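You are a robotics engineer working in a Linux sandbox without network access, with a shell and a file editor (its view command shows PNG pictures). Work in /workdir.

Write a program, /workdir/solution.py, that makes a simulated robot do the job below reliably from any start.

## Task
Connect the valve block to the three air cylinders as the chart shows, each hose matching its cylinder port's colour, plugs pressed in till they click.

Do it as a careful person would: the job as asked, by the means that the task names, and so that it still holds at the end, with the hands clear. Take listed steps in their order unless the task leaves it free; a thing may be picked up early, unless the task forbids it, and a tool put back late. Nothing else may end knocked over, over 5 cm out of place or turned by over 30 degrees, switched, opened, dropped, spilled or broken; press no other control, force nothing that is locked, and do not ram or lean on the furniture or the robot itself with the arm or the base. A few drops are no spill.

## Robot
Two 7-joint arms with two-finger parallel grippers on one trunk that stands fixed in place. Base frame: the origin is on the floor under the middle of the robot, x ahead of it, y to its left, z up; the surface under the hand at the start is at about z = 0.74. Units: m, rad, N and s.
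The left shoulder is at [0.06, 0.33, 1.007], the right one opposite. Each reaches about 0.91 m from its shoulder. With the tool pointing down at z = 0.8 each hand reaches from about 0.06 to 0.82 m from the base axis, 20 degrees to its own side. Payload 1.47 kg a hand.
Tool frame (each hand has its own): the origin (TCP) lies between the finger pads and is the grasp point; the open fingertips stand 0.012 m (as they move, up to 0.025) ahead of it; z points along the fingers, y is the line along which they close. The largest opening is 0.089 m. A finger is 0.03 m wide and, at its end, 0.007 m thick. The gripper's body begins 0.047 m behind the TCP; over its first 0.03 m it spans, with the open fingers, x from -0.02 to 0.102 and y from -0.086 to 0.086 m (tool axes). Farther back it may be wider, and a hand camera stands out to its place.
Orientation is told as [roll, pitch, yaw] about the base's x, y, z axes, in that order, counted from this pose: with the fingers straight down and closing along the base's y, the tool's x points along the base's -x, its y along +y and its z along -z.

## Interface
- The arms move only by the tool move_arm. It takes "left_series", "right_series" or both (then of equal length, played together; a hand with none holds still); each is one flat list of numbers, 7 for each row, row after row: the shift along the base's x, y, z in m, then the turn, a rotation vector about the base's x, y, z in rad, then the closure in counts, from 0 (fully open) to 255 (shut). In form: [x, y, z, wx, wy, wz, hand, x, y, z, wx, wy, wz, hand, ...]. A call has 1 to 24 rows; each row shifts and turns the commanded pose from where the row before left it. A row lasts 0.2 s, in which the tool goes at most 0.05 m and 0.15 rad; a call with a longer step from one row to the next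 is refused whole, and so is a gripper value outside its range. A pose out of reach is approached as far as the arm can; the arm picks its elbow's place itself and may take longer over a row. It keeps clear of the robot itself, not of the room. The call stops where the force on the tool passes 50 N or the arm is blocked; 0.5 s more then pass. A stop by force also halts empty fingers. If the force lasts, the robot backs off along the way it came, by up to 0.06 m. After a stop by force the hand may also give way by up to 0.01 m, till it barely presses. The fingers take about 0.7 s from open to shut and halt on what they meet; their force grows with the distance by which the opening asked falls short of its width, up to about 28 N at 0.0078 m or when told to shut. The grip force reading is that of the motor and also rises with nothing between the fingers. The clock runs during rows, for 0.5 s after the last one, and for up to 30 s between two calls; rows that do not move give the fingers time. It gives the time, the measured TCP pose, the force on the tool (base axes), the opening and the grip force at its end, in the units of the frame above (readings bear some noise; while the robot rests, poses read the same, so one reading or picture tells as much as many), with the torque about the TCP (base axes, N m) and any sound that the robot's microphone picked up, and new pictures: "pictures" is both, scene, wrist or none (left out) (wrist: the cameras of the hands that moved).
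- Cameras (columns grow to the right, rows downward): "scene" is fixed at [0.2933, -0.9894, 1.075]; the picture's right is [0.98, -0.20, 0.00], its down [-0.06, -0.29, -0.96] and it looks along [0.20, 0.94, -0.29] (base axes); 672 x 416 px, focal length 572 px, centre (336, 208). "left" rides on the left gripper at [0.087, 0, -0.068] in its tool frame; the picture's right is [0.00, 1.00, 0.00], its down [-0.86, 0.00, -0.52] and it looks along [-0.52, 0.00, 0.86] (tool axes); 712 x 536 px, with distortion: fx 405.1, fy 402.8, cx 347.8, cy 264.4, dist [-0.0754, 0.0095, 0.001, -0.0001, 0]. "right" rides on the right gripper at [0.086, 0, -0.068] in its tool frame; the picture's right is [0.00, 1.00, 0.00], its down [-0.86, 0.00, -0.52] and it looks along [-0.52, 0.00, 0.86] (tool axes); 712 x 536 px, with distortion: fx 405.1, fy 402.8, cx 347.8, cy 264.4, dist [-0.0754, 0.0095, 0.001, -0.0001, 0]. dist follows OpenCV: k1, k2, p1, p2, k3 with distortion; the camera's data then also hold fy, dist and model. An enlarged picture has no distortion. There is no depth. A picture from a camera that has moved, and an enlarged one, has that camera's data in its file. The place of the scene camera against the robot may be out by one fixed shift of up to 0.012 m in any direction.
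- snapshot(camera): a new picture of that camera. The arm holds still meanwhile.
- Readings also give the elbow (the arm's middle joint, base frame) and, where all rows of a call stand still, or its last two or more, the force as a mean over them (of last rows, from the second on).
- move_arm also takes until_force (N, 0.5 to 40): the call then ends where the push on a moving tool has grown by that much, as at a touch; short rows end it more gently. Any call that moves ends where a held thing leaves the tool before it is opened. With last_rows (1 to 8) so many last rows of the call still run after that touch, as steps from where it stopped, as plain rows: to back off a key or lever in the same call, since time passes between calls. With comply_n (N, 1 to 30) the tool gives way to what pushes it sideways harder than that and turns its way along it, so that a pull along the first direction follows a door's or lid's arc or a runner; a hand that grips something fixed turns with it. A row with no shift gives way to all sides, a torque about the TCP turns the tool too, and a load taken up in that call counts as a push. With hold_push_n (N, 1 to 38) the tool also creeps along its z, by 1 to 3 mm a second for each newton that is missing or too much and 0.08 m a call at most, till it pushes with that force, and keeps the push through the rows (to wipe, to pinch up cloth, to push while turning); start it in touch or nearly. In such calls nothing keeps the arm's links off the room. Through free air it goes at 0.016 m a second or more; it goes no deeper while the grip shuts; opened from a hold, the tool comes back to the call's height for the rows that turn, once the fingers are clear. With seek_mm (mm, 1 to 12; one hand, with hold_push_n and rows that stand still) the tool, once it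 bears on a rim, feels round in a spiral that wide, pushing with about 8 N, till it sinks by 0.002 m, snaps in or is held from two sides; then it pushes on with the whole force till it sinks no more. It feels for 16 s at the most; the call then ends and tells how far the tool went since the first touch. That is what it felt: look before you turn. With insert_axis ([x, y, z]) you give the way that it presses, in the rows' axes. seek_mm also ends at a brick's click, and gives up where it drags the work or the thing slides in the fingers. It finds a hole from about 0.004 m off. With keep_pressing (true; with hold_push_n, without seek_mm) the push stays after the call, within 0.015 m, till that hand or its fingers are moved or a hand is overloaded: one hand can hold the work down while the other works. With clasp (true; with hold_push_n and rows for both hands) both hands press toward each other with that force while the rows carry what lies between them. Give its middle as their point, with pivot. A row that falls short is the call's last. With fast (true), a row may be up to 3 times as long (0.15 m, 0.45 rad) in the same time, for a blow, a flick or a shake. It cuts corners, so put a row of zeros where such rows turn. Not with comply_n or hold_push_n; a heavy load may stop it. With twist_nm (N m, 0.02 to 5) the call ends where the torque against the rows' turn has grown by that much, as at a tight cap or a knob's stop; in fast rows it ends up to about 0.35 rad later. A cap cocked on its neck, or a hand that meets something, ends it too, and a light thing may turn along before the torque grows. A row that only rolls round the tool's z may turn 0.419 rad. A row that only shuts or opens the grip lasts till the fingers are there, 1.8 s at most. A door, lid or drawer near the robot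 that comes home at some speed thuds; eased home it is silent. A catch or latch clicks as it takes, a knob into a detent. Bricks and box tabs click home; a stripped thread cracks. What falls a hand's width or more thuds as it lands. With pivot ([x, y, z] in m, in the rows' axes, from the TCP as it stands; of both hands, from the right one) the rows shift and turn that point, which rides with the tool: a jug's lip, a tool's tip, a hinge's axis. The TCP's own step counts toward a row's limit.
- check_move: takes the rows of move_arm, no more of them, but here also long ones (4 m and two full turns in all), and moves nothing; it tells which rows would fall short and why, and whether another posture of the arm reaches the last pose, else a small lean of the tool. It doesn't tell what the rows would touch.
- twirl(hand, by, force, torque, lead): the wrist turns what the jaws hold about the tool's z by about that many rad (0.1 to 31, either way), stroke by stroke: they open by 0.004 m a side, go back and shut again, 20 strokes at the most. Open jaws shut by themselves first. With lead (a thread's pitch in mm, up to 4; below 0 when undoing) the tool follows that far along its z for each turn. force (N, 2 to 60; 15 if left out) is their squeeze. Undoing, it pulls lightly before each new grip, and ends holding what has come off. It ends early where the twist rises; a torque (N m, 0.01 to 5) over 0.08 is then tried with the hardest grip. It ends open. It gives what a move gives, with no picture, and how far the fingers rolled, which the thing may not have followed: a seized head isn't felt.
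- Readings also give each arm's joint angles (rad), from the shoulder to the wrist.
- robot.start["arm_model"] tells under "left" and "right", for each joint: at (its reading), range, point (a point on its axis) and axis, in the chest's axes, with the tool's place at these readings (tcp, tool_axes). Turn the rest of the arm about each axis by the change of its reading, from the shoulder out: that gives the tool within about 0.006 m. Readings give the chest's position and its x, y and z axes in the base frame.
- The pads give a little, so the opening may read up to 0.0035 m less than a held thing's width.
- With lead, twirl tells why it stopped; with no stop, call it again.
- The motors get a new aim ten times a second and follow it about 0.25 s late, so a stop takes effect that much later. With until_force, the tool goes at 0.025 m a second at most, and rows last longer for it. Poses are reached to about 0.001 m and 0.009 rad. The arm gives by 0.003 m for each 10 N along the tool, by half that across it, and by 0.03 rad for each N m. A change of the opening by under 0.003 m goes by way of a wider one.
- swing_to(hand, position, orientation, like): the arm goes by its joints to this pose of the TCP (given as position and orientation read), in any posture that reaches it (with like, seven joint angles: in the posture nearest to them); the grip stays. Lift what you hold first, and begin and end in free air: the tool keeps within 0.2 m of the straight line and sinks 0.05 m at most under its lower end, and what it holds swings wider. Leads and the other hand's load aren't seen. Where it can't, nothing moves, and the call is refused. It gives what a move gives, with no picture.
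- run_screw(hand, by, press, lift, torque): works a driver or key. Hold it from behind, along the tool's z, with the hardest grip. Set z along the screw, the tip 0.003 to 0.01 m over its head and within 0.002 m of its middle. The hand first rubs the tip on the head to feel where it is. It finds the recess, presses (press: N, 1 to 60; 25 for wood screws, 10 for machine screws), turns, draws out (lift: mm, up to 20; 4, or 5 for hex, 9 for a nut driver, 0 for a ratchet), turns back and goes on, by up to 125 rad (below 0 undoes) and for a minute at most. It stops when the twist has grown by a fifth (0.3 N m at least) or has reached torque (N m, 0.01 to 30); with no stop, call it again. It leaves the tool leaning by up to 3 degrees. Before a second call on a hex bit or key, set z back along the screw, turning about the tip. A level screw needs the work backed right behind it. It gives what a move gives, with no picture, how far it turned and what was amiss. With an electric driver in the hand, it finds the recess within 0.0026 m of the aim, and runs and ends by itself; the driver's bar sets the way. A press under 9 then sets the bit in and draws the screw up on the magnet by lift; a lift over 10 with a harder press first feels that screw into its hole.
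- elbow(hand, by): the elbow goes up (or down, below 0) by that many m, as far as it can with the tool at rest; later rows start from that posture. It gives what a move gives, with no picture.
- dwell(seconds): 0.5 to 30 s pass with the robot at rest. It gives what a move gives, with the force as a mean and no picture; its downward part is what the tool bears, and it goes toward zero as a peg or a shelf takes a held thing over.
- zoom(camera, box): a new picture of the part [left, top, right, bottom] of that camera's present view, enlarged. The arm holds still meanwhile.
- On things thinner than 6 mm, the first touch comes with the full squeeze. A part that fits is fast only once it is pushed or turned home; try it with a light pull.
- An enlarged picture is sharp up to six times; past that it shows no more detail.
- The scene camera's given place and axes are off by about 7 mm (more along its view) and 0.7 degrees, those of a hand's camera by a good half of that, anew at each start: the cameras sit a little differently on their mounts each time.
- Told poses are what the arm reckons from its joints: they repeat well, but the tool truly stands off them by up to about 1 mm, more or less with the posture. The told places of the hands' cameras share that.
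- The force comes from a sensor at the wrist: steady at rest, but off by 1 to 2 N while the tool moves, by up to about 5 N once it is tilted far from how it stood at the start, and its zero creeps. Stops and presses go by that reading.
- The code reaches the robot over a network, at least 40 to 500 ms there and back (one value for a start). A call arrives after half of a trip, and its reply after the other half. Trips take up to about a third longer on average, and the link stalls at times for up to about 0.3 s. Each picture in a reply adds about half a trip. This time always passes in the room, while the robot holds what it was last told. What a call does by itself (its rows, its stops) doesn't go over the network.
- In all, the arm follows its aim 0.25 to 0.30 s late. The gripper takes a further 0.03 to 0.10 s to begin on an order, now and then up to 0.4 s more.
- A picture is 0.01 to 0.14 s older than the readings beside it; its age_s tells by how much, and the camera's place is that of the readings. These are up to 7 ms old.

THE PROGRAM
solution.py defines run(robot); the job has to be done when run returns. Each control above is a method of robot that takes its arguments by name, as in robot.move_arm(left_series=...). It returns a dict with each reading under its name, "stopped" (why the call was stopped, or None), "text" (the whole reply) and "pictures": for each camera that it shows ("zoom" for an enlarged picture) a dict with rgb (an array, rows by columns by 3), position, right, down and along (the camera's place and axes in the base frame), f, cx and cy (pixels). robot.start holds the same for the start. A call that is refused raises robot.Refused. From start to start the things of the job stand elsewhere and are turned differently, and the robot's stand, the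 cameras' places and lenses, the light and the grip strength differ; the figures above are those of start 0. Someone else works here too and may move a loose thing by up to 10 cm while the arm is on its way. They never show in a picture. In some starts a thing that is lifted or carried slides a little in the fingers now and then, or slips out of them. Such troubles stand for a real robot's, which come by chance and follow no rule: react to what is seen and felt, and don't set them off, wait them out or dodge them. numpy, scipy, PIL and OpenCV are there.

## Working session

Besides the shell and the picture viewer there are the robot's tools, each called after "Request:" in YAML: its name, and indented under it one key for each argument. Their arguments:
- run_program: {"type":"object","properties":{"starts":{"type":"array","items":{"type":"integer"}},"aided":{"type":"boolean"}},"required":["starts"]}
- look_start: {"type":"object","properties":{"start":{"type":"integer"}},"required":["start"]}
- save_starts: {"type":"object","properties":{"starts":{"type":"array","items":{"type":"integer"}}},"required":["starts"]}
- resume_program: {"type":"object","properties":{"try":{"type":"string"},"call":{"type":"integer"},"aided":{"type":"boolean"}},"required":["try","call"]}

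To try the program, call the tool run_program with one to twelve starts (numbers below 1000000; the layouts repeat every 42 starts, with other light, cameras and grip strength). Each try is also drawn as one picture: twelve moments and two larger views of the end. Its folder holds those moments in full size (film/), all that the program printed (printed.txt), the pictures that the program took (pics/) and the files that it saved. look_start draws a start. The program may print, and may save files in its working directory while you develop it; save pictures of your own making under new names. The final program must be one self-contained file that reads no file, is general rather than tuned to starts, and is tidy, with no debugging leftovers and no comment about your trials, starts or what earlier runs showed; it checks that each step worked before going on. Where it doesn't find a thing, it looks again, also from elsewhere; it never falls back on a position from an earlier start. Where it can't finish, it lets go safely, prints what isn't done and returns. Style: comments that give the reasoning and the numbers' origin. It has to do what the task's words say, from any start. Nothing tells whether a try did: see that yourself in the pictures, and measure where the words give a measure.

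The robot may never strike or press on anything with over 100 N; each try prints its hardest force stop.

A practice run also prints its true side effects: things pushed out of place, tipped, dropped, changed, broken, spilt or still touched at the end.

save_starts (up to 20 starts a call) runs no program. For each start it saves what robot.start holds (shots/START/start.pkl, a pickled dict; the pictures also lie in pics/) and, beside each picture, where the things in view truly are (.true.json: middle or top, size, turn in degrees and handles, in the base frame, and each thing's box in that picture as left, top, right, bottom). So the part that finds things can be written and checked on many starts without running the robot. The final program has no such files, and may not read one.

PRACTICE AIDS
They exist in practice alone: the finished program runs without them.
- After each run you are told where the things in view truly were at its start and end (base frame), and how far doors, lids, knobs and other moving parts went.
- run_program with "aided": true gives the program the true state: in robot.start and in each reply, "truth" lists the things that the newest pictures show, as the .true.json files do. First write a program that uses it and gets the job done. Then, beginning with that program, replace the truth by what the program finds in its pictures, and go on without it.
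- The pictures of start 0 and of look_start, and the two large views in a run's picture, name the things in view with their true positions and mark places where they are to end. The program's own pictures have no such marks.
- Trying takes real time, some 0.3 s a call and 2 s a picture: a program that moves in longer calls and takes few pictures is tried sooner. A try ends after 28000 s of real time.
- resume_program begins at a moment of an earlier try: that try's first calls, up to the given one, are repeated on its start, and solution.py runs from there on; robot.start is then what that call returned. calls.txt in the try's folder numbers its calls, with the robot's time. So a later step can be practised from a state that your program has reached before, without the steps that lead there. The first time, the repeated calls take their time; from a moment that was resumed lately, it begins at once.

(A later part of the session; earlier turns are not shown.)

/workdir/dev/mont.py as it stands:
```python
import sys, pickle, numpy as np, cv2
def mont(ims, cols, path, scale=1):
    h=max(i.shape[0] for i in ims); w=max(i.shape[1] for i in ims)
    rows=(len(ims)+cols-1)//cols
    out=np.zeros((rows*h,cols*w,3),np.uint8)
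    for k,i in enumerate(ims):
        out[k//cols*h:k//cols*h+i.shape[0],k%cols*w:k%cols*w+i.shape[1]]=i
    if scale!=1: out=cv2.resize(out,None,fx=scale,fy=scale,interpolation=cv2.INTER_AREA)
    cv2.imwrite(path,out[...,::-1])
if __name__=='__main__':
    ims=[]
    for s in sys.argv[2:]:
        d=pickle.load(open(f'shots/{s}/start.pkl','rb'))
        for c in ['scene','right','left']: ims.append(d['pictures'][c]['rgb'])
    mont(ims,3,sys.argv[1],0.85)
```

```bash
cd /workdir/dev; sed -n 331,700p p/h_job.py; cat log.py; cat mk.sh; cat lg.sh
```

```text
                self.lay_down(arm, held, self.anchor(hose))
            raise

    def forget(self, hose):
        """A hose in the hand is no longer where it was seen."""
        self.views.pop(hose.colour, None)
        self.hoses[hose.colour] = [other for other in self.hoses[hose.colour] if other is not hose]
        self.note_obstacles()

    def press_in(self, arm, held, key, azimuth):
        """From the outer point: hover over the port, have the other hand's camera measure the
        plug, press till it clicks, let go. The hand ends at the outer point in any case."""
        port, outer, usual, depth = self.room.ports[key], arm.pose(), held, 0
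        try:
            for offset in SEARCH:
                held = self.hover(arm, held, key, azimuth)
                offset = about(Z, azimuth) @ offset
                if depth < -0.002:          # a hose lay on the port: sweep it off with the pin
                    arm.slide(*upright(held, port + 5 * offset + 0.0015 * Z, azimuth), until_force=3)
                arm.slide(*upright(held, port + offset + 0.0015 * Z, azimuth), step=0.01)
                clicked, depth = self.press(arm, held)
                if not clicked and depth > HOLDING:
                    # The port holds the plug by now, so the fingers can take it anew.
                    held = usual
                    arm.grip(OPENING)
                    arm.slide(*upright(held, port - min(depth, LATCH) * Z, azimuth), until_force=6)
                    arm.grip(0)
                    clicked, depth = self.press(arm, held)
                if clicked:
                    self.seated[key] = held.colour
                    return self.let_go(arm)
                arm.slide(arm.pose()[0] + (depth + HOVER) * Z, step=0.01)
            raise Trouble("the plug did not click in")
        finally:
            self.note_obstacles()
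            self.withdraw(arm, outer)

    def hover(self, arm, held, key, azimuth):
        """Stand the plug over its port; gives it in the tool frame as it is measured there."""
        port = self.room.ports[key]
        for _ in range(4):
            pose = upright(held, port + HOVER * Z, azimuth)
            arm.slide(*pose, until_force=6)
            if norm(arm.pose()[0] - pose[0]) > 0.005 or not arm.holds():
                raise Trouble("the plug did not get over its port")
            before, held = held, self.measure(arm, held)
            position, axes = upright(held, port - LATCH * Z, azimuth)
            if (self.room.gaps(position + OUTLINE @ axes.T).min() < -0.002
                    or not entries(arm, held, key, *self.obstacles(), [azimuth], LATCH)):
                break
            if norm(held.tip - before.tip) < 0.004 and held.way @ before.way > np.cos(0.1):
                return held                 # else measure again after the large correction
        raise Trouble("the plug has slid too far in the fingers")

    def press(self, arm, held):
        """Push the plug down a row at a time; gives whether it clicked and how deep its pin is.

        The arm gives about 1 mm for each N here. A pin that meets the chamfer slides in under
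        5 N if the hand yields sideways, and the latch takes about 12 N."""
        rest, force, clicked = arm.force(), np.zeros(3), False
        for _ in range(20):
            reply = arm.rows([(*0.0006 * force[:2], -0.003, 0, 0, 0)])
            clicked |= bool(re.search(r"heard:.*(snap|click)", reply["text"]))
            force, depth = arm.force() - rest, PORT_Z - held.carried(arm.pose()).tip[2]
            if force[2] > (5 if clicked else 7 if depth < 0.0035 else 22) or depth > PIN_L + 0.006:
                break
        arm.rows([(*0.0006 * force[:2], 0.0006 * force[2], 0, 0, 0)])       # take the load off
        return clicked, depth

    def withdraw(self, arm, outer):
        """Back to the outer pose and, with empty fingers, farther out from among the hoses."""
        arm.slide(*outer, until_force=6)
        farther = outer[0] - 0.06 * outer[1][:, 2], outer[1]
        joints = None if arm.holds() else arm.solve(farther, arm.joints())
        if joints is not None and arm.gaps(*arm.shapes(joints))[0] > 0.02:
            arm.slide(*farther, until_force=6)

    def let_go(self, arm):
        """Open, and draw back along the fingers till they are clear of the plug."""
        arm.grip(OPENING)
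        position, axes = arm.pose()
        arm.slide(position - 0.035 * axes[:, 2])

    def measure(self, arm, held):
        """The held plug as the other hand's camera shows it from the side, in the tool frame."""
        pose, watcher, views = arm.pose(), arm.other, []
        guess, across = held.carried(pose), pose[1][:, 1]

        def penalty(tips, ways):            # the pads keep the barrel in their middle plane
            off = (tips - Plug.MIDDLE * ways - pose[0]) @ across
            return 0.04 * ((off / 0.0007) ** 2 + (ways @ across / 0.03) ** 2
                           + (norm(tips - guess.tip) / 0.01) ** 2)

        pin, blockers = guess.at(np.array([0, 0.008, 0.016])), np.concatenate(self.obstacles())
        blockers[:, 3] += 0.004
        for attempt in range(4):
            if attempt:
                views += watcher.tour(watcher.viewpoints(pin, 1, (0.22, 0.48), 10,
                                                         1e3 * np.outer(across, across), blockers),
                                      pin[2], 0.04)
            elif Camera.shows(watcher.pose(), pin).all() and norm(watcher.pose()[0] - pin[0]) < 0.42:
                views.append(watcher.close_up(pin[2], 0.04))
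            if views:
                plug = fit_plug(views[-1:], guess, penalty, 0.004, 0.2, 20)
                pinned = (views[-1].inside("brass", plug.at(np.array([.002, .005]))) > 0.001).all()
                if plug.misfit < 1.55 and pinned and abs(views[-1].axes[:, 2] @ across) > 0.4:
                    return centred(plug.seen_from(pose))
        if not arm.holds():
            raise Trouble("the plug slipped out of the fingers")
        return held

    def shift(self, hose, plug, distance):
        """Take the hose about that far from the plug and lay that end where it is easy to grip."""
        colour, course, options = hose.colour, hose.course_from(plug), []
        del self.views[colour]
        # Where a port holds the other end, only the last third can be lifted clear and carried.
        last = min(int(HOSE_L / 3 / STEP) if hose.ports else 99, len(course) - 3)
        for arm in (self.arms[colour], self.arms[colour].other):
            for index in sorted(range(3, last, 2), key=lambda index: abs(index * STEP - distance)):
                way = unit(course[index - 2] - course[index + 2])
                piece = Plug(colour, course[index] + (PIN_L + 0.015) * way, way)
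                found = grips(arm, piece, (90, 70, 110), 0, (0.008, 0.004, 0.002, 0.0005, -0.001),
                              *self.obstacles(hose, None, course[index]))
                options += [(cost + 10 * abs(index * STEP - distance) + arm.chance.uniform(0, 0.5),
                             arm, index, pose, joints) for cost, pose, joints in found[:1]]
                if len(options) == 5:
                    break
            if options:
                break
        else:
            raise Trouble(f"a {colour} hose cannot be reached")
        _, arm, index, (position, axes), joints = min(options, key=lambda option: option[0])
        arm.other.park()
        arm.travel(joints)
        if arm.close_up(course[index], 0.04).inside(colour, course[index]) < -0.004:
            raise Trouble("the hose is no longer where it was")
        # The hose is so thin that the fingertips have to go right down to the table.
        if course[index][2] < TABLE + 0.005:
            position[2] += TABLE - 0.001 - (position + OUTLINE @ axes.T)[:, 2].min()
        self.close_on(arm, position, axes)
        held = Plug(colour, plug.tip, plug.tip - course[index]).seen_from(arm.pose())
        self.forget(hose)
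        lifted = arm.pose()[0] + norm(held.tip) * Z
        if arm.slide(lifted, until_force=6)["stopped"]:
            arm.slide(position, axes, until_force=6)
            arm.grip(OPENING)
            raise Trouble("the hose is caught somewhere")
        self.lay_down(arm, held, self.anchor(hose))

    def lay_down(self, arm, held, anchor):
        """Lay the held end on a free part of the table, trailing out what hangs from the hand."""
        reach, refusals = norm(held.tip), 0
        for goal in resting_places(self.arms[held.colour], held.colour, reach, anchor,
                                   np.concatenate(self.obstacles())):
            position, axes = level(held, goal)
            above = position + max(reach - 0.06, 0) * goal.way + (reach + 0.02) * Z, axes
            joints = arm.free_posture(above, brushing=True)
            if (joints is None or arm.solve((position, axes), joints) is None
                    or self.room.gaps(position + OUTLINE @ axes.T).min() < 0.001):
                continue
            try:
                self.carry(arm, held, anchor, joints)
            except Refusal:
                refusals += 1
                if refusals < 4:
                    continue
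                raise
            arm.slide(position, axes, until_force=6)
            arm.grip(OPENING)
            arm.slide(arm.pose()[0] + 0.05 * Z)
            return
        raise Trouble("there is no place to lay the hose down")

    def seize(self, key, rise=0.0):
        """Grip the plug that stands in the port, coming as the hand leaves after pressing one in.

        Gives the arm, the plug in its tool frame and the outer pose."""
        colour = self.seated[key]
        solid, soft = self.obstacles()
        solid = solid[norm((solid[:, :3] - self.room.ports[key])[:, :2]) > 0.001]
        for angle, arm in itertools.product(ANGLES, (self.arms[colour], self.arms[colour].other)):
            held = in_hand(colour, angle)
            for _, azimuth, joints in entries(arm, held, key, solid, soft)[:1]:
                self.views.pop(colour, None)
                arm.other.park()
                arm.travel(joints)
                outer = arm.pose()
                position, axes = upright(held, standing(self.room, colour, key, rise).tip, azimuth)
                arm.slide(position - 0.035 * axes[:, 2], axes, until_force=6)
                arm.slide(position, axes, until_force=6)
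                if norm(arm.pose()[0] - position) > 0.004:
                    arm.slide(*outer, until_force=6)
                    raise Trouble("the fingers did not get round the plug")
                arm.grip(0)
                return arm, held, outer
        raise Trouble("a plug in its port cannot be reached")

    def pull_out(self, key, again=False):
        """Take a plug out of its port and lay it down, or draw its hose out and put it in again."""
        hose = self.hose_at(key)
        arm, held, outer = self.seize(key)
        arm.slide(arm.pose()[0] + (PIN_L + HOVER) * Z, step=0.005, until_force=25)
        del self.seated[key]
        self.forget(hose)
        self.withdraw(arm, outer)
        if again:
            self.deliver(arm, hose, held, key)
        else:
            self.lay_down(arm, held, self.anchor(hose))

    def check_seats(self):
        """Look closely at every plug, and press again the first that stands proud of its port."""
        views = []
        for arm in self.arms.values():
            arm.other.park()
            plugs = np.array([self.room.ports[key] + Z * BARREL_L / 2 for key in self.seated
                              if arm.side * PORTS[key][1] >= 0])
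            views += arm.tour(arm.viewpoints(plugs, 3, (0.28, 0.45), 20), plugs.mean(0), 0.11)
        for key, colour in self.seated.items():
            rise, misfit = rise_in_port(views, self.room, colour, key)
            if rise > 0.0016 and misfit < 1.5:
                arm, held, outer = self.seize(key, rise)
                self.press(arm, held)
                self.let_go(arm)
                self.withdraw(arm, outer)
                return False
        self.note_empty_ports(views)
        if len(self.seated) < len(PORTS):
            self.views.clear()
        return len(self.seated) == len(PORTS)

    def come_clear(self):
        """Let go of whatever is held, low over the table beside the fixture, and raise the hands."""
        for arm in self.arms.values():
            if arm.holds():
                x, y, z = self.room.local(arm.pose()[0])
                if abs(y) < 0.2:
                    arm.slide(self.room.place(min(x, 0.05), 0.22 * arm.side, max(z, 0.86)), until_force=4)
                arm.slide(arm.pose()[0] * (1, 1, 0) + TABLE * Z, until_force=4)
            if arm.closure == 255:
                arm.grip(OPENING)
            position, axes = arm.pose()
            if self.room.gaps(position + OUTLINE @ axes.T).min() < 0.025:
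                arm.slide(position + 0.04 * Z, until_force=10)


def run(robot):
    job, last_trouble = Job(robot), None
    # Without mishaps the job takes about 30 steps: a look before each of the twelve plugs.
    for _ in range(120):
        try:
            job.come_clear()
            if job.step():
                break
        except Trouble as trouble:
            last_trouble = trouble
    else:
        left = [f"{colour} hose from {first} to {second}" for colour, first, second in job.missing()]
        print("Not done:", "; ".join(left) or "checking the job", f"({last_trouble})")
    for action in (job.come_clear, *(arm.park for arm in job.arms.values())):
        try:
            action()
        except Trouble as trouble:
            print("A hand may not be clear:", trouble)


# ======== development logging (not part of the final program)
import builtins, time, json, traceback, sys
_f=open('log.txt','a'); _meta=open('meta.jsonl','a'); NC=[0]; STACK=['']; LK=[None]
np.set_printoptions(precision=4,suppress=True,linewidth=220)
def log(*a): builtins.print('%4d %6.1f'%(NC[0],LK[0].readings['t'] if LK[0] else 0),' '*len(STACK),*a,file=_f); _f.flush()
def meta(**k): _meta.write(json.dumps(k,default=lambda o:o.tolist())+'\n'); _meta.flush()
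def things():
    T=LK[0].readings.get('truth'); return (T['things'] if isinstance(T,dict) else T) or []
def near_truth(p):
    T=[t for t in things() if 'plug' in t['name']]
    if not T: return ''
    t=min(T,key=lambda t:norm(p.at(.021)-t['centre'])); return 'err %s tilt %d/%d'%(np.round((p.at(.021)-t['centre'])*1e3,1),t['tilt'],np.degrees(np.arccos(abs(p.way[2]))))
_call=Link.call; PR=[]
def call(s,control,**kw):
    if LK[0] is None: meta(model=s.robot.start['arm_model'],chest=s.robot.start['chest position'])
    LK[0]=s; q0=[s.readings[h+'_joint angles'] for h in('left','right')]
    try: r=_call(s,control,**kw)
    except Refusal as e:
        log('REFUSED',str(e)[:60],kw.get('hand'),np.round(q0[kw.get('hand')=='right'],2),np.round(kw.get('like',0),2)); meta(swing=kw,q0=q0,q1=None,tag=STACK[-1]); raise
    NC[0]+=1
    if control=='swing_to':
        q1=r[kw['hand']+'_joint angles']; meta(swing=kw,q0=q0,q1=q1,tag=STACK[-1],call=NC[0])
        if np.abs(np.array(q1)-kw['like']).max()>0.35: log('POSTURE',np.round(q1,2),np.round(kw['like'],2))
        if norm(np.array(r[kw['hand']+'_position'])-kw['position'])>0.009: log('EARLY',np.round(r[kw['hand']+'_position'],3),'for',np.round(kw['position'],3))
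    if control in('snapshot','zoom'): meta(n=NC[0],tag=STACK[-1],camera=kw['camera'],r={k:v for k,v in s.readings.items() if k not in('pictures','text','arm_model') and 'times' not in k})
    heard=[l for l in r['text'].split('\n') if 'heard' in l]
    h=kw.get('hand') or ('left' if 'left_series' in kw else 'right')
    if STACK[-1]=='press': PR.append((r[h+'_position'][2],r[h+'_contact_force'],'S' if heard else ''))
    elif r['stopped'] or heard: log('STOP',control,(r['stopped'] or '')[:170],heard,r.get(h+'_contact_force'))
    return r
Link.call=call
def P(p): return p if not isinstance(p,Plug) else '<%s %s %s %.2f>'%(p.port or '',np.round(p.middle(),3),np.round(p.way,2),p.misfit)
def wrap(name,before=None,after=None):
    f=getattr(Job,name)
    def g(s,*a,**k):
        if before: log(name,before(s,*a))
        STACK.append(name)
        try: r=f(s,*a,**k)
        except Trouble as e:
            if name=='step': log('TROUBLE',e)
            raise
        finally: STACK.pop()
        if after: after(s,r,*a)
        return r
    setattr(Job,name,g)
def scene(s,P0=None,half=0.3):
    sc=LK[0].robot.start['pictures']['scene']; d=(s.room.place(0.08,0,0.86) if P0 is None else P0)-sc['position']; z=d@sc['along']; u=sc['cx']+sc['f']*(d@sc['right'])/z; v=sc['cy']+sc['f']*(d@sc['down'])/z
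    w=min(335,max(56,sc['f']*half/z)); h=w*0.618; u=np.clip(u,w,672-w); v=np.clip(v,h,416-h); STACK.append('scene'); LK[0].call('zoom',camera='scene',box=[int(x) for x in(u-w,v-h,u+w,v+h)]); STACK.pop()
_furnish=Job.furnish
def furnish(s,place,chart):
    _furnish(s,place,chart); meta(cal=[place]+[a.camera.error for a in s.arms.values()],cast=[None if a.camera.cast is None else [float(x) for x in a.camera.cast] for a in s.arms.values()],chart=[chart.corner,chart.axes]); log('furnish',place,chart.corner-s.room.origin)
Job.furnish=furnish
def surveyed(s,r):
    for a in s.arms.values(): log(np.round(a.camera.error*1e3,1))
    log(s.wanted)
def looked(s,r,c):
    meta(look=c,upto=NC[0],views=len(s.views[c]),seated=[[*k,v] for k,v in s.seated.items()],hoses=[dict(plugs=[[p.colour,p.tip,p.way,p.port] for p in h.plugs],course=np.round(h.course,4),margin=h.margin) for h in s.all_hoses()])
    for h in s.hoses[c]:
        if len(h.ports)==1: log('  free end',h.ports,[(np.round(s.room.local(p.middle()),2).tolist(),np.round(p.way,1).tolist()) for p in h.plugs if not p.port])
    for h in s.hoses[c]: log('  hose m=%.0f'%h.margin,*[P(p) for p in h.plugs],'under' if any(h.lies_under(o) for o in s.all_hoses()) else '','top %.2f'%h.course[:,2].max())
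    if s.seated: log('  rises',' '.join('%s%d:%.1f/%.1f'%(k[0][0],k[1],*(np.array(rise_in_port(s.views[c],s.room,v,k))*[1e3,1])) for k,v in s.seated.items()))
wrap('step'); wrap('survey',after=surveyed); wrap('look',lambda s,c:c,looked)
wrap('connect',lambda s,e,k:(len(e),k))
wrap('take_plug',lambda s,a,p,pose,q:(a.name,P(p),'angle %.0f'%np.degrees(np.arccos(p.way@pose[1][:,2])),np.round(q,1)),lambda s,r,a,*_:log('  held',np.round(r.tip*1e3,1),np.round(r.way,2),'w',a.width()))
wrap('close_on',after=lambda s,r,a,*_:log('  shut w',a.width(),'F',a.reading('contact_force')))
wrap('press_in',lambda s,a,h,k,az:(k,az,np.round(a.joints(),1)),lambda s,*_:scene(s))
wrap('measure',after=lambda s,r,a,h:log('  measured d',np.round((r.tip-h.tip)*1e3,1),'dpitch %.1f'%np.degrees(np.cross(h.way,r.way)[1]),'BLIND' if r is h else '',near_truth(r.carried(a.pose()))))
_press=Job.press
def press(s,a,h):
    PR.clear(); F0=a.force(); p0=a.pose(); STACK.append('press')
    try: r=_press(s,a,h)
    finally: STACK.pop()
    t=h.carried(a.pose()).tip; k=min(s.room.ports,key=lambda k:norm(s.room.ports[k]-t)); e=s.room.ports[k]-t; y=a.pose()[1][:,1]
    log('  PRESS',a.name,r[0],'depth %.1f'%(r[1]*1e3),'off along %.1f across %.1f'%(e@np.cross(y,Z)*1e3,e@y*1e3),'Fend',np.round(a.force()-F0,1),'|',' '.join('%.0f/%.0f%s'%((p0[0][2]-z)*1e3,f[2]-F0[2],c) for z,f,c in PR))
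    if not r[0]: scene(s,t,0.1)
    return r
Job.press=press
wrap('let_go',lambda s,a:scene(s,a.pose()[0]+0.05*Z,0.25) or '')
wrap('shift',lambda s,h,p,d:(h.colour,P(p),d)); wrap('lay_down',lambda s,a,h,an:(a.name,np.round(h.tip,3)),lambda s,r,a,*_:(log('  laid',a.pose()[0]),scene(s,a.pose()[0])))
wrap('seize',lambda s,*a:a); wrap('pull_out',lambda s,k:k); wrap('check_seats',lambda s:'')
_fit=fit_plug
def fit_plug(views,guess,*a):
    p=_fit(views,guess,*a)
    if STACK[-1]=='take_plug': log('  refit',np.round((p.tip-guess.tip)*1e3,1),'%.2f'%p.misfit,np.round(plug_misfit(views[-1:],p.colour,p.tip[None],p.way[None])[0,0],2),near_truth(p))
    if STACK[-1]=='measure': log('  watch misfit %.2f'%p.misfit,'sight',np.round(views[-1].axes[:,2],2),'%.2f'%norm(views[-1].position-p.tip))
    return p
_rise=rise_in_port
def rise_in_port(views,room,c,k):
    r=_rise(views,room,c,k)
    if STACK[-1]=='check_seats': log('  seat',k,np.round(r[0]*1e3,1),np.round(r[1],2))
    return r
FE=[]
_slide=Arm.slide
def feel(s,q):
    F0=s.force(); start, limit = s.pose(), min(8 + 3 * s.snags, 25)
    def slide(s,*a,**k):
        r=_slide(s,*a,**k)
        if not done:
            done.append(1); j=s.joints(); path=s.shapes(np.linspace(j,q,9))[0]
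            FE.append('%.2f/%.0f/%.0f'%(np.abs(j-q).max(),norm(path-path[0]).max()*1e3,norm(s.force()-F0))); meta(felt=q,got=j,hand=s.name,call=NC[0],F=s.force()-F0,stopped=r['stopped'])
        return r
    done=[]; Arm.slide=slide
    try: return _feel(s,q)
    finally: Arm.slide=_slide
_feel=Arm.feel; Arm.feel=feel
_travel=Arm.travel
def travel(s,q,*a):
    FE.clear(); t=LK[0].readings['t'] if LK[0] else 0
    try: return _travel(s,q,*a)
    except Trouble as e: log('  travel:',e,np.round(s.room.local(s.pose()[0]),2),'to',np.round(s.room.local(s.forward(q)[0][0]),2)); raise
    finally:
        if FE: log('  felt',s.name,'%.0fs'%(LK[0].readings['t']-t),*FE)
Arm.travel=travel
_step=Job.step; LIMIT=globals().get('LIMIT',70); TR=[0,0]
class Enough(Exception): pass
def step(s):
    TR[1]+=1
    if TR[1]>LIMIT or TR[0]>14: raise Enough()
    try: return _step(s)
    except Trouble: TR[0]+=1; raise
Job.step=step
_run=run
def run(robot):
    t=time.time()
    try: _run(robot); log('END real %d s'%(time.time()-t))
    except Enough: log('ENOUGH real %d s'%(time.time()-t))
    except Exception: log('CRASH',traceback.format_exc())
#!/bin/bash
# mk.sh [LIMIT]: development build with logging
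cd /workdir/dev; cat p/[a-h]_*.py > core.py; (cat core.py; echo; echo "LIMIT=${1:-70}"; cat log.py) > ../solution.py; python3 -m pyflakes core.py 2>/dev/null; python3 -c "import ast;ast.parse(open('/workdir/solution.py').read())"; wc -l core.py
#!/bin/bash
# brief log: lg.sh RUN [width] [from-call] [to-call]
sed -e "s/it sank and bears again, or is held from two sides; the com//" /workdir/runs/$1/log.txt | awk -v a=${3:-41} -v b=${4:-99999} '!($1+0>0) || ($1>=a && $1<=b)' | grep -v -e "hose m=" -e "watch misfit" -e "shut w" -e " held " -e let_go -e refit -e furnish -e rises -e " seat (" -e "EARLY .t: " -e "measured d" -e POSTURE -e REFUSED -e "^  *File" -e "~" -e "^    [a-z]" | sed -e 's/array//g' -e 's/swing_to was refused: it found no way there; nothing moved//' -e 's/  */ /g' -e "s/'//g" -e 's/, (\[.*\]))$/)/' -e "s,; the commanded pose.*got,," -e "s, (the readings are.*measured one,," -e "s,the force on the tool ,F ," | cut -c1-${2:-170}
```

```bash
cd /workdir/dev; cat p/f_plugs.py
```

```text
# ---------------------------------------------------------------- plugs

class Plug:
    """A plug by its pin's tip and the way in which the pin points."""

    LENGTH = PIN_L + BARREL_L + SLEEVE_L
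    MIDDLE = PIN_L + BARREL_L / 2

    def __init__(self, colour, tip, way, port=None):
        self.colour, self.tip, self.way = colour, np.array(tip, float), unit(way)
        self.port, self.misfit = port, 0.0

    def at(self, behind):
        """The point or points on its axis that far behind the tip."""
        return self.tip - np.multiply.outer(behind, self.way)

    def middle(self):
        return self.at(self.MIDDLE)

    def spheres(self):
        behind = np.array([.003, .009, .018, .025, .032, .038, .046])
        return np.column_stack([self.at(behind), [PIN_R] * 2 + [BARREL_R] * 4 + [.004]])

    def overlaps(self, other):
        """Whether the two stand deeper in each other than errors of reading explain."""
        mine, its = self.spheres(), other.spheres()
        return (mine[:, 3:] + its[:, 3] - norm(mine[:, None, :3] - its[:, :3])).max() > 0.003

    def carried(self, pose):
        """This plug, given in the tool frame, in the base frame."""
        return Plug(self.colour, pose[0] + pose[1] @ self.tip, pose[1] @ self.way)

    def seen_from(self, pose):
        """This plug in the frame of the tool at that pose."""
        return Plug(self.colour, (self.tip - pose[0]) @ pose[1], self.way @ pose[1])


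# Points on a plug's outline as (behind the tip, sideways, toward the bulge of the end's ellipse),
# in mm. The rims are taken 40 degrees round, where neither the pin nor the sleeve covers them.
PIN_OUTLINE = np.array([(0.3, 0, -3.2), (3, 3.5, 0), (3, -3.5, 0), (9, 3.5, 0), (9, -3.5, 0)]) / 1000
BARREL_OUTLINE = np.array([(behind, sign * sideways, bulge) for sign in (1, -1)
                           for behind, sideways, bulge in ((14.3, 5.2, -4.4), (20, 7, 0), (36, 7, 0),
                                                           (41.7, 5.2, 4.4))]) / 1000


def plug_misfit(views, colour, tips, ways):
    """For many trial plugs, how badly each view's colours follow their outlines.

    One row for each view: about 0.5 for a true plug, NaN where the view shows too little."""
    misfits = []
    for view in views:
        sight = tips - Plug.MIDDLE * ways - view.position
        cos = np.sum(ways * unit(sight), 1)[:, None]        # above 0 when seen from behind
        sideways = unit(np.cross(ways, sight))
        frame = np.stack([-ways, sideways, np.sign(cos) * np.cross(sideways, ways)], 1)
        pin = view.inside("brass", tips[:, None] + PIN_OUTLINE @ frame)
        pin[(PIN_L - PIN_OUTLINE[:, 0]) * np.sqrt(1 - cos ** 2) < 0.007 * cos] = np.nan
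        barrel = view.inside(colour, tips[:, None] + BARREL_OUTLINE @ frame)
        core = np.minimum(view.inside(colour, tips - Plug.MIDDLE * ways) - 0.005, 0)
        core[np.abs(cos[:, 0]) > 0.8] = np.nan              # pin or sleeve stand before it
        # An edge is read to 0.6 pixels and the plug's sizes are good to 0.35 mm.
        noise = np.hypot(0.6 * norm(sight) / view.f, 0.00035)[:, None]
        off = np.clip(np.column_stack([pin, barrel, core]) / noise, -12, 12)
        # Colour beyond the outline counts little, since a neighbour may be the reason.
        cost = np.minimum(np.log1p(off ** 2), np.where(off > 0, 2, 9))
        known = np.isfinite(off)
        cost = np.where(known, cost, 0.8).mean(1)
        misfits.append(np.where(known.sum(1) >= 4, cost, np.nan))
    return np.array(misfits)


def mean_misfit(misfits, unseen):
    """The mean over the views; one more, imagined view keeps what few views show from winning."""
    return (np.nansum(misfits, 0) + unseen) / (np.isfinite(misfits).sum(0) + 1)


def fit_plug(views, guess, penalty, spread=0.002, swing=0.1, rounds=14):
    """The plug near the guess that suits the views best, by drawing ever closer trials."""
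    chance = np.random.default_rng(0)
    trials = np.append(guess.middle(), guess.way) + chance.normal(0, [spread] * 3 + [swing] * 3,
                                                                  (500, 6))
    for count in range(rounds):
        trials[:, 3:] = ways = unit(trials[:, 3:])
        tips = trials[:, :3] + Plug.MIDDLE * ways
        misfit = mean_misfit(plug_misfit(views, guess.colour, tips, ways), 2.0)
        best = np.argsort(misfit + penalty(tips, ways))[:25]
        plug = Plug(guess.colour, tips[best[0]], ways[best[0]], guess.port)
        plug.misfit = misfit[best[0]]
        # Differences among the best trials give steps that suit the shape of the valley.
        elite = trials[best]
        first, second, third = chance.integers(25, size=(3, 175))
        steps = 0.7 * (elite[second] - elite[third])
        steps += chance.normal(0, [0.0005] * 3 + [0.02] * 3, (175, 6)) * 0.85 ** count
        trials = np.vstack([elite, elite[first // 3] + steps])
    return plug


def sinking(room):
    """A penalty for trial plugs that stand inside the fixed things."""
    def penalty(tips, ways):
        return sum(100 * np.maximum(radius - room.gaps(tips - behind * ways), 0)
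                   for behind, radius in ((.002, PIN_R), (.018, BARREL_R), (.040, BARREL_R)))
    return penalty


def levelled(plug):
    """The plug exactly level on the table if it is within the reading's error of that."""
    heights = plug.at(np.array([PIN_L, PIN_L + BARREL_L]))[:, 2] - TABLE - BARREL_R
    if np.abs(heights).max() < 0.002:
        middle, plug.way = plug.middle(), unit(plug.way * (1, 1, 0))
        plug.tip = np.append(middle[:2], TABLE + BARREL_R) + Plug.MIDDLE * plug.way
    return plug


def standing(room, colour, key, rise=0.0):
    """A plug in that port, so far short of home."""
    return Plug(colour, room.ports[key] + (rise - PIN_L) * Z, -Z, key)


def rise_in_port(views, room, colour, key):
    """How far short of home the views put the plug in that port, and how badly that fits."""
    rises = np.arange(-0.001, 0.012, 0.0005)
    tips = standing(room, colour, key).tip + np.outer(rises, Z)
    misfit = mean_misfit(plug_misfit(views, colour, tips, 0 * tips - Z), 2.0)
    return rises[misfit.argmin()], misfit.min()


def pin_seen(view, plug):
    """Whether the view shows brass where the plug's pin is, and whether it ought to."""
    brass = view.inside("brass", plug.at(np.array([.002, .006, .010])))
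    from_behind = plug.way @ unit(plug.tip - view.position) > 0.85
    return (brass > 0).any(), np.isfinite(brass[1]) and not from_behind


def find_plugs(views, room, colour, seated):
    """The loose plugs of that colour: thick patches on which the views agree, with a brass pin."""
    spots = [np.zeros((0, 3))]
    for view in views:
        mask = (view.maps[colour] > 0.5).astype(np.uint8)
        thickness = cv2.distanceTransform(mask, cv2.DIST_L2, 5)
        peaks = np.argwhere((thickness >= cv2.dilate(thickness, np.ones((5, 5)))) & (thickness > 3.2))
        peaks = peaks[np.unique(peaks // 5, axis=0, return_index=True)[1], ::-1]
        points = view.at_height(peaks[:, None], np.arange(TABLE - 0.02, TABLE + 0.26, 0.002))
        spots.append(points.reshape(-1, 3))
    spots = np.concatenate(spots)
    spots = spots[(np.abs(room.local(spots)[:, :2] - (0.15, 0)) < (0.4, 0.7)).all(1)]   # this table
    lack = np.clip(6.5 - 1000 * np.array([view.inside(colour, spots) for view in views]), 0, 5)
    score = mean_misfit(lack, 3.5)
    spots = spots[np.argsort(score)[:(score < 2.8).sum()]]
    spots = spots[room.gaps(spots) > 0.003]
    for plug in seated:
        spots = spots[norm(spots - plug.middle()) > 0.016]
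    plugs = []
    for _ in range(30):
        if not len(spots):
            break
        plug = fit_plug(views, Plug(colour, spots[0] + Plug.MIDDLE * Z, Z), sinking(room), 0.002, 50, 7)
        if plug.misfit < 2.5:
            plug = fit_plug(views, plug, sinking(room))
        taken = norm(spots - spots[0]) < 0.007
        shown, due = np.sum([pin_seen(view, plug) for view in views], 0)
        # A plug that stands on its pin between the cylinders shows that pin to hardly any view;
        # then three views have to agree on the barrel.
        barrel = sum(view.inside(colour, plug.middle()) > 0.003 for view in views)
        if plug.misfit < (1.7 if shown >= 2 else 1.3 if shown >= due // 2 and barrel >= 3 else 0):
            plugs.append(plug)
            taken |= norm(spots[:, None] - plug.spheres()[2:6, :3]).min(1) < 0.011
        spots = spots[~taken]
    distinct = []
    for plug in sorted(plugs, key=lambda plug: plug.misfit):
        if not any(plug.overlaps(other) for other in seated + distinct):
            distinct.append(levelled(plug))
    return distinct


# ---------------------------------------------------------------- hoses

STEP = 0.006                    # a hose is followed in steps of this length
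STIFFNESS = 5.0                 # the cost of one step's bend, per square radian
BENDS = np.array([(0, 0)] + [(size * np.cos(angle), size * np.sin(angle))
                             for size, count in ((0.1, 6), (0.22, 8), (0.42, 8), (0.8, 8))
                             for angle in np.arange(count) * 2 * np.pi / count])


class Trail:
    """The likeliest courses of the hose that leaves a plug, found by a beam search in space:
    each step costs for its bend and for the views that do not show the colour there."""

    HALF = int(HOSE_L / STEP / 2)
    REST = HOSE_L - 2 * HALF * STEP

    def __init__(self, views, room, plug):
        points, ways, costs = plug.at(np.array([Plug.LENGTH])), -plug.way[None], np.zeros(1)
        self.layers = [(points, ways, costs, np.zeros(1, int))]
        for _ in range(2 * self.HALF):
            first = unit(np.cross(ways, (0.13, 0.07, 1)))
            frame = np.stack([first, np.cross(ways, first)], 1)
            ways = unit(ways[:, None] + BENDS @ frame)
            points = (points[:, None] + STEP * ways).reshape(-1, 3)
            # A hose kinks most readily where it leaves its plug.
            stiffness = STIFFNESS * min(len(self.layers) / 5, 1)
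            costs = (costs[:, None] + stiffness * norm(BENDS) ** 2).ravel()
            ways = ways.reshape(-1, 3)
            # Of the courses that end alike only the cheapest goes on.
            keep = self.thinned(np.hstack([points / 0.0012, ways / 0.2]), costs, 1)
            lack = 1.8 - 1000 * np.array([view.inside(plug.colour, points[keep]) for view in views])
            costs[keep] += mean_misfit(np.log1p(np.clip(lack, 0, 4) ** 2), 1.0)
            costs[keep] += 300 * np.maximum(0.001 - room.gaps(points[keep]), 0)
            # A limit for each neighbourhood leaves room for the other branch at a crossing.
            keep = keep[self.thinned(points[keep] / 0.008, costs[keep], 30)[:300]]
            points, ways, costs = points[keep], ways[keep], costs[keep]
            self.layers.append((points, ways, costs, keep // len(BENDS)))

    @staticmethod
    def thinned(places, costs, limit):
        """The indices of the cheapest few in each unit cell, the cheapest first."""
        cells = np.floor(places).astype(np.int64) @ 1009 ** np.arange(places.shape[1])
        order = np.lexsort((costs, cells))
        rank = np.arange(len(order)) - np.searchsorted(cells[order], cells[order])
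        order = order[rank < limit]
        return order[np.argsort(costs[order])]

    def course(self, step, index):
        points = []
        for layer in self.layers[step::-1]:
            points.append(layer[0][index])
            index = layer[3][index]
        return np.array(points[::-1])

    def alone(self):
        """Cost and course of the best whole hose, wherever it ends."""
        return self.layers[-1][2][0], self.course(len(self.layers) - 1, 0)

    def joined(self, other):
        """Cost and course of the best hose that meets the other trail half way."""
        (points, ways, costs, _), theirs = self.layers[self.HALF], other.layers[self.HALF]
        gap, way = theirs[0] - points[:, None], unit(ways[:, None] - theirs[1])
        along = np.sum(gap * way, -1)
        total = (costs[:, None] + theirs[2] + ((along - self.REST) / 0.007) ** 2
                 + (norm(gap - along[..., None] * way) / 0.002) ** 2
                 + STIFFNESS * norm(ways[:, None] + theirs[1]) ** 2 / (1 + np.abs(along) / STEP))
        mine, its = np.unravel_index(total.argmin(), total.shape)
        return total.min(), np.concatenate([self.course(self.HALF, mine),
                                            other.course(self.HALF, its)[::-1]])


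class Hose:
    """A hose: its one or two plugs found, its course from the first, and by what margin of cost
    this pairing of the plugs beats every other."""

    def __init__(self, plugs, course, margin):
        self.plugs, self.course, self.margin = plugs, course, margin
        self.colour = plugs[0].colour
        self.ports = [plug.port for plug in plugs if plug.port]

    def course_from(self, plug):
        """Its course from that plug's end."""
        return self.course if plug is self.plugs[0] else self.course[::-1]

    def spheres(self):
        points = np.concatenate([self.course, (self.course[1:] + self.course[:-1]) / 2])
        return np.column_stack([points, np.full(len(points), HOSE_R)])

    def lies_under(self, other):
        """Whether the other hose is mostly the upper one where the two cross."""
        mine, its = (np.concatenate([hose.spheres()] + [plug.spheres() for plug in hose.plugs])
                     for hose in (self, other))
        above = its[:, 2] - mine[:, 2:3]
        crossing = (norm(its[:, :2] - mine[:, None, :2]) < 0.003) & (np.abs(above) < 0.02)
        return other is not self and above[crossing].sum() > 0


def pairings(items):
    """Every way of splitting the items into pairs and singles."""
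    if not items:
        yield []
        return
    for partner in [None] + items[1:]:
        for others in pairings([item for item in items[1:] if item != partner]):
            yield [(items[0], partner)] + others


def borne_out(views, colour, course):
    """The course as far as the views show a hose on it."""
    inside = np.array([view.inside(colour, course) for view in views])
    shown = (inside > -0.0005).sum(0) >= np.maximum(0.6 * np.isfinite(inside).sum(0), 2)
    lost = np.convolve(~shown, np.ones(6), "valid") >= 5
    return course[:max(lost.argmax(), 6)] if lost.any() else course


def find_hoses(views, room, plugs, expected):
    """Join the plugs into hoses; expected(first, second) tells what else speaks for a pair."""
    trails, parts = [Trail(views, room, plug) for plug in plugs], {}
    for first, trail in enumerate(trails):
        cost, course = trail.alone()
        # A plug that is not seen is rare.
        parts[first, None] = cost / 2 + 12, borne_out(views, plugs[first].colour, course)
    for first, second in itertools.combinations(range(len(plugs)), 2):
        cost, course = trails[first].joined(trails[second])
        ends = parts[first, None], parts[second, None]
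        apart = ends[0][0] + ends[1][0] + 5
        if apart < cost and norm(plugs[first].middle() - plugs[second].middle()) < HOSE_L:
            # The trails do not meet, but they may have been lost in a hidden stretch.
            cost, course = apart, np.concatenate([ends[0][1][:Trail.HALF], ends[1][1][:Trail.HALF][::-1]])
        parts[first, second] = cost - expected(plugs[first], plugs[second]), course
    # There are three hoses of each colour.
    totals = sorted(((sum(parts[pair][0] for pair in pairing) + 15 * max(len(pairing) - 3, 0), pairing)
                     for pairing in pairings(list(range(len(plugs))))), key=lambda total: total[0])
    least, best = totals[0]
    hoses = [Hose([plugs[k] for k in pair if k is not None], parts[pair][1],
                  min((total - least for total, pairing in totals if pair not in pairing), default=99))
             for pair in best]
    hoses.sort(key=lambda hose: (-len(hose.ports), -len(hose.plugs), hose.plugs[0].misfit))
    return hoses[:3] + [hose for hose in hoses[3:] if hose.ports]
```

```bash
cd /workdir/dev; ls ../runs | tail -12; cat t31.py; cat pp.py; cat off.py; ./lg.sh 023_start5 200 | sed 's/ | .*//' | grep -v -e felt -e look | tail -50
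```

```text
022_start3
022_start31
022_start34
022_start41
022_start5
022_start7
023_start11
023_start22
023_start24
023_start34
023_start5
023_start7
from off import *
import re
for d in sorted(glob.glob('/workdir/runs/022_*')):
    run=d.split('/')[-1]; calls=[int(l.split()[0]) for l in open(d+'/log.txt') if 'STOP swing_to' in l]
    if not calls: continue
    R=Run(run)
    for m in R.all:
        if 'swing' in m and m.get('call') in calls:
            arm=R.arm[m['swing']['hand']]; R.at(m['call']); p,A,mid=arm.shapes(np.array(m['q1'])); g=R.room.gaps(mid[0])-arm.LINK_RADII; k=g.argmin()
            print(run,m['call'],arm.name,m['tag'],'tcp',np.round(R.room.local(p[0]),2),'link',k,np.round(R.room.local(mid[0,k]),2),'gap %.3f'%g[k],np.round(m['q1'],1))
Y_=[]
for d in sorted(glob.glob('/workdir/shots/*/pics/*scene.true.json')): pass
"python3 dev/pp.py run cols scale n1 n2 ... (call numbers, or a-b[:tag])"
import sys,glob,json; sys.path.insert(0,'/workdir/dev')
from mont import mont
import cv2
run,cols,sc=sys.argv[1],int(sys.argv[2]),float(sys.argv[3])
F={int(f.split('/')[-1].split('_')[0]):f for f in glob.glob(f'/workdir/runs/{run}/pics/*.png')}
M=[json.loads(l) for l in open(f'/workdir/runs/{run}/meta.jsonl')]; M=[m for m in M if 'n' in m]
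N=sorted(n for n in F if n>0); file={m['n']:F[n] for m,n in zip(M,N)}
ims=[]
for a in sys.argv[4:]:
    a,_,tag=a.partition(':'); lo,_,hi=a.partition('-'); lo=int(lo); hi=int(hi or lo)
    for m in M:
        if lo<=m['n']<=hi and (not tag or m['tag'] in tag.split(',')) and m['n'] in file:
            im=cv2.imread(file[m['n']])[...,::-1].copy(); cv2.putText(im,f"{m['n']} {m['tag']}",(5,25),0,0.9,(255,255,0),2); ims.append(im)
mont(ims,cols,'/workdir/view/a.png',sc)
"Offline replay of a logged run."
import sys,glob,json,pickle,time,re; sys.path.insert(0,'/workdir/dev')
from core import *
from mont import mont
np.set_printoptions(precision=4,suppress=True,linewidth=200)
def load(f):
    p=json.load(open(f[:-4]+'.json')); p['rgb']=cv2.imread(f)[...,::-1].copy(); return p
class Fake:
    class Refused(Exception): pass
    def __init__(s): s.start=pickle.load(open('/workdir/shots/0/start.pkl','rb'))
class Run:
    def __init__(s,run):
        s.dir=f'/workdir/runs/{run}'; F={int(f.split('/')[-1].split('_')[0]):f for f in glob.glob(s.dir+'/pics/*.png')}
        s.all=M=[json.loads(l) for l in open(s.dir+'/meta.jsonl')]; s.M=[m for m in M if 'n' in m]
        for m,n in zip(s.M,sorted(n for n in F if n>0)): m['file']=F[n]
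        s.by={m['n']:m for m in s.M}
        robot=Fake()
        for m in M:
            if 'model' in m: robot.start['arm_model']=m['model']; robot.start['chest position']=m['chest']
        s.job=Job(robot); s.room=s.job.room; s.arm={a.name:a for a in s.job.arms.values()}; s.link=s.arm['left'].link
        for c in M:
            if 'cal' in c:
                for h,e,k in zip(('left','right'),c['cal'][1:],c['cast']): s.arm[h].camera.error=np.array(e); s.arm[h].camera.cast=k
                s.room.clear(); s.room.add_fixture(*c['cal'][0]); s.room.add_chart(np.array(c['chart'][0]),np.array(c['chart'][1]),Chart.WIDTH,Chart.HEIGHT)
        s.looks=[m for m in M if 'look' in m]
        if len(s.arm['left'].camera.error)==13:
            import os
            c=[c for c in M if 'cal' in c][-1]; f=s.dir+'/cal14.pkl'
            for a in s.arm.values(): a.camera.error=np.zeros(14)
            if not os.path.exists(f):
                place=calibrate([s.view(m['n']) for m in s.M if m['tag']=='survey'][2:],np.array(c['cal'][0])); pickle.dump((place,[a.camera.error for a in s.arm.values()]),open(f,'wb'))
            place,E=pickle.load(open(f,'rb'))
            for a,e in zip(s.arm.values(),E): a.camera.error=e
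            s.room.clear(); s.room.add_fixture(*place); s.room.add_chart(np.array(c['chart'][0]),np.array(c['chart'][1]),Chart.WIDTH,Chart.HEIGHT)
    def at(s,n):
        "State as of picture n (readings) and the last look before it"
        m=s.by[max(k for k in s.by if k<=n)]; s.link.readings.update(m['r'])
        L=[l for l in s.looks if l['upto']<=n]
        if L:
            l=L[-1]; j=s.job; j.seated={(a,b):c for a,b,c in l['seated']}; j.hoses={c:[] for c in COLOURS}
            for h in l['hoses']:
                P=[Plug(c,t,w,tuple(p) if p else None) for c,t,w,p in h['plugs']]; j.hoses[P[0].colour].append(Hose(P,np.array(h['course']),h['margin']))
            j.note_obstacles()
        return s.job
    def view(s,n):
        m=s.by[n]; s.link.readings.update(m['r']); p=load(m['file']); v=s.arm[m['camera']].view(p); v.n=n
        v.rgb=p['rgb'] if p.get('dist') is None else cv2.undistort(p['rgb'],v.lens,np.array(p['dist'])); return v
    def look_ns(s,k):
        l=s.looks[k]; return [m['n'] for m in s.M if m['n']<=l['upto'] and m['tag']=='look'][-l['views']:]
    def truth(s,ns):
        P=[]
        for n in ns:
            T=s.by[n]['r'].get('truth') or []; T=T['things'] if isinstance(T,dict) else T; h=None
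            for t in T:
                if 'plug' in t['name']:
                    a=np.radians(t['yaw']-90); d=np.radians(90-t['tilt']); u=np.array([np.cos(a)*np.cos(d),np.sin(a)*np.cos(d),-np.sin(d)])
                    p=Plug(t['name'].split()[0],np.array(t['centre'])+0.021*u,u); p.hose=h; p.raw=t
                    if all(norm(p.at(.021)-o.at(.021))>0.004 for o in P): P.append(p)
                else: h=np.array(t['centre'])
        return P
def draw(v,plugs=(),curves=()):
    im=v.rgb.copy()
    for k,c in enumerate(curves): cv2.polylines(im,[(v.project(c)[0]*4).astype(np.int32)],False,[(0,255,0),(255,255,0),(0,255,255),(255,0,255),(255,255,255),(255,128,0)][k%6],1,cv2.LINE_AA,2)
    for p in plugs:
        a,b=(v.project(p.at(np.array([0,.05])))[0]*4).astype(int); cv2.line(im,tuple(map(int,a)),tuple(map(int,b)),(255,255,255),1,cv2.LINE_AA,2); cv2.circle(im,tuple(map(int,a)),8,(0,255,0),-1,cv2.LINE_AA,2)
    cv2.putText(im,str(v.n),(5,25),0,0.9,(255,255,0),2)
    return im
 65 123.5 connect (6, (valve, 1))
 65 123.5 take_plug (right, < [ 0.471 -0.148 0.747] [-0.96 -0.28 -0. ] 0.57>, angle 56)
 82 194.7 press_in ((valve, 1), 20)
 94 213.4 PRESS right True depth 13.9 off along -0.6 across 0.2 Fend [2.8 2.5 1.3]
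 113 245.6 free end [(valve, 1)] [([0.11, -0.19, 0.75], [0.3, -0.9, -0.4])]
 113 245.6 connect (1, (red, 0))
 113 245.6 take_plug (right, < [ 0.641 -0.148 0.754] [ 0.31 -0.85 -0.42] 0.62>, angle 56)
 127 304.4 press_in ((red, 0), 40)
 141 326.6 PRESS right True depth 13.2 off along 0.4 across 0.2 Fend [4.5 3.7 3.7]
 147 339.2 connect (6, (valve, 2))
 147 339.2 take_plug (left, < [0.459 0.255 0.747] [-0.95 0.3 -0. ] 0.80>, angle 56)
 172 434.4 press_in ((valve, 2), 10)
 184 452.4 PRESS left True depth 13.1 off along 0.2 across 0.2 Fend [ 2.6 -1.6 1.3]
 203 482.0 free end [(valve, 2)] [([0.15, 0.3, 0.75], [0.6, 0.8, -0.0])]
 203 482.0 connect (1, (blue, 2))
 203 482.0 take_plug (left, < [0.677 0.341 0.747] [ 0.62 0.79 -0. ] 1.01>, angle 56)
 217 545.8 press_in ((blue, 2), -40)
 229 566.1 PRESS left True depth 12.1 off along -0.0 across -0.6 Fend [ 2.9 -1.7 2. ]
 253 610.0 connect (4, (valve, 5))
 253 610.0 take_plug (right, < [ 0.464 -0.264 0.747] [-0.88 0.47 -0. ] 0.69>, angle 56)
 270 677.9 press_in ((valve, 5), 10)
 283 702.4 PRESS right False depth -0.1 off along -0.2 across 0.2 Fend [1.1 0.1 1.3]
 313 742.2 PRESS right False depth 11.8 off along 11.7 across 0.5 Fend [8.9 5.2 0.3]
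 325 756.7 PRESS right False depth 17.2 off along -10.4 across -5.2 Fend [1.2 1.2 2.9]
 330 766.7 TROUBLE the plug did not get over its port
 331 768.2 ENOUGH real 1162 s
```

```bash
cd /workdir/dev; awk '$1>=253' ../runs/023_start5/log.txt | grep -v "hose m" | cut -c1-260; python3 pp.py 023_start5 4 0.6 253-331
```

```text
 253  610.0      rises v1:-0.5/1.2 r0:-0.5/1.1 v2:0.0/0.8 b2:-1.0/1.3
 253  610.0    connect (4, ('valve', 5))
 253  610.0     take_plug ('right', '< [ 0.464 -0.264  0.747] [-0.88  0.47 -0.  ] 0.69>', 'angle 56', array([-0. ,  0.5,  0. ,  1.9,  0.3,  1.3,  0.4]))
 255  622.3        refit [ 0.1 -0.1 -0.4] 0.60 0.38 err [ 0.5 -1.4  0.3] tilt 90/88
 258  627.8        shut w 0.014 F [-0.4  0.4 -0.7]
 259  630.7       held [-23.2  -0.   43.7] [-0.83 -0.    0.56] w 0.014
 270  677.9       felt right 47s 0.01/1/1 0.03/1/0 0.04/2/1 0.05/1/1 0.11/1/1 0.17/1/1 0.44/2/1 0.61/4/1 0.24/1/1
 270  677.9     press_in (('valve', 5), 10, array([ 0.8,  0.3,  0.2,  2.7,  0.9, -0.9, -0.2]))
 275  689.0         watch misfit 1.46 sight [ 0.05 -0.98 -0.17] 0.28
 277  693.2         watch misfit 1.41 sight [ 0.16 -0.98 -0.1 ] 0.31
 279  697.1         watch misfit 1.45 sight [ 0.12 -0.97 -0.19] 0.28
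 279  697.1        measured d [0. 0. 0.] dpitch 0.0 BLIND err [ 2.1 -0.4  0.4] tilt 3/0
 283  702.4        PRESS right False depth -0.1 off along -0.2 across 0.2 Fend [1.1 0.1 1.3] | 1/4 1/8 1/1
 287  705.3         watch misfit 1.49 sight [ 0.12 -0.97 -0.2 ] 0.28
 287  705.3        measured d [ 3.1  0.  -5.1] dpitch 15.9  err [-5.7 -2.5  5.2] tilt 4/16
 289  708.0         watch misfit 1.41 sight [ 0.12 -0.97 -0.2 ] 0.28
 291  711.2         watch misfit 1.44 sight [ 0.12 -0.99 -0.07] 0.31
 291  711.2        measured d [-5.6  0.   2.8] dpitch -4.6  err [-5.7 -2.1  0.7] tilt 21/5
 293  713.1         watch misfit 1.38 sight [ 0.12 -0.99 -0.07] 0.32
 295  717.0         watch misfit 1.55 sight [-0.14 -0.97 -0.22] 0.38
 297  720.5         watch misfit 1.38 sight [ 0.08 -0.99 -0.08] 0.31
 301  728.0         watch misfit 1.53 sight [-0.04 -0.93 -0.37] 0.33
 301  728.0        measured d [0. 0. 0.] dpitch 0.0 BLIND err [-5.7 -1.5  0.9] tilt 16/0
 313  742.2        PRESS right False depth 11.8 off along 11.7 across 0.5 Fend [8.9 5.2 0.3] | 3/1 4/4 6/6 7/10 8/11 9/14 10/15 12/19 13/20 14/24 14/0
 325  756.7        PRESS right False depth 17.2 off along -10.4 across -5.2 Fend [1.2 1.2 2.9] | 4/0 6/2 6/7 6/12 6/17 7/22 7/25 6/3
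 330  766.7    TROUBLE the plug did not get over its port
 331  768.2   ENOUGH real 1162 s
```

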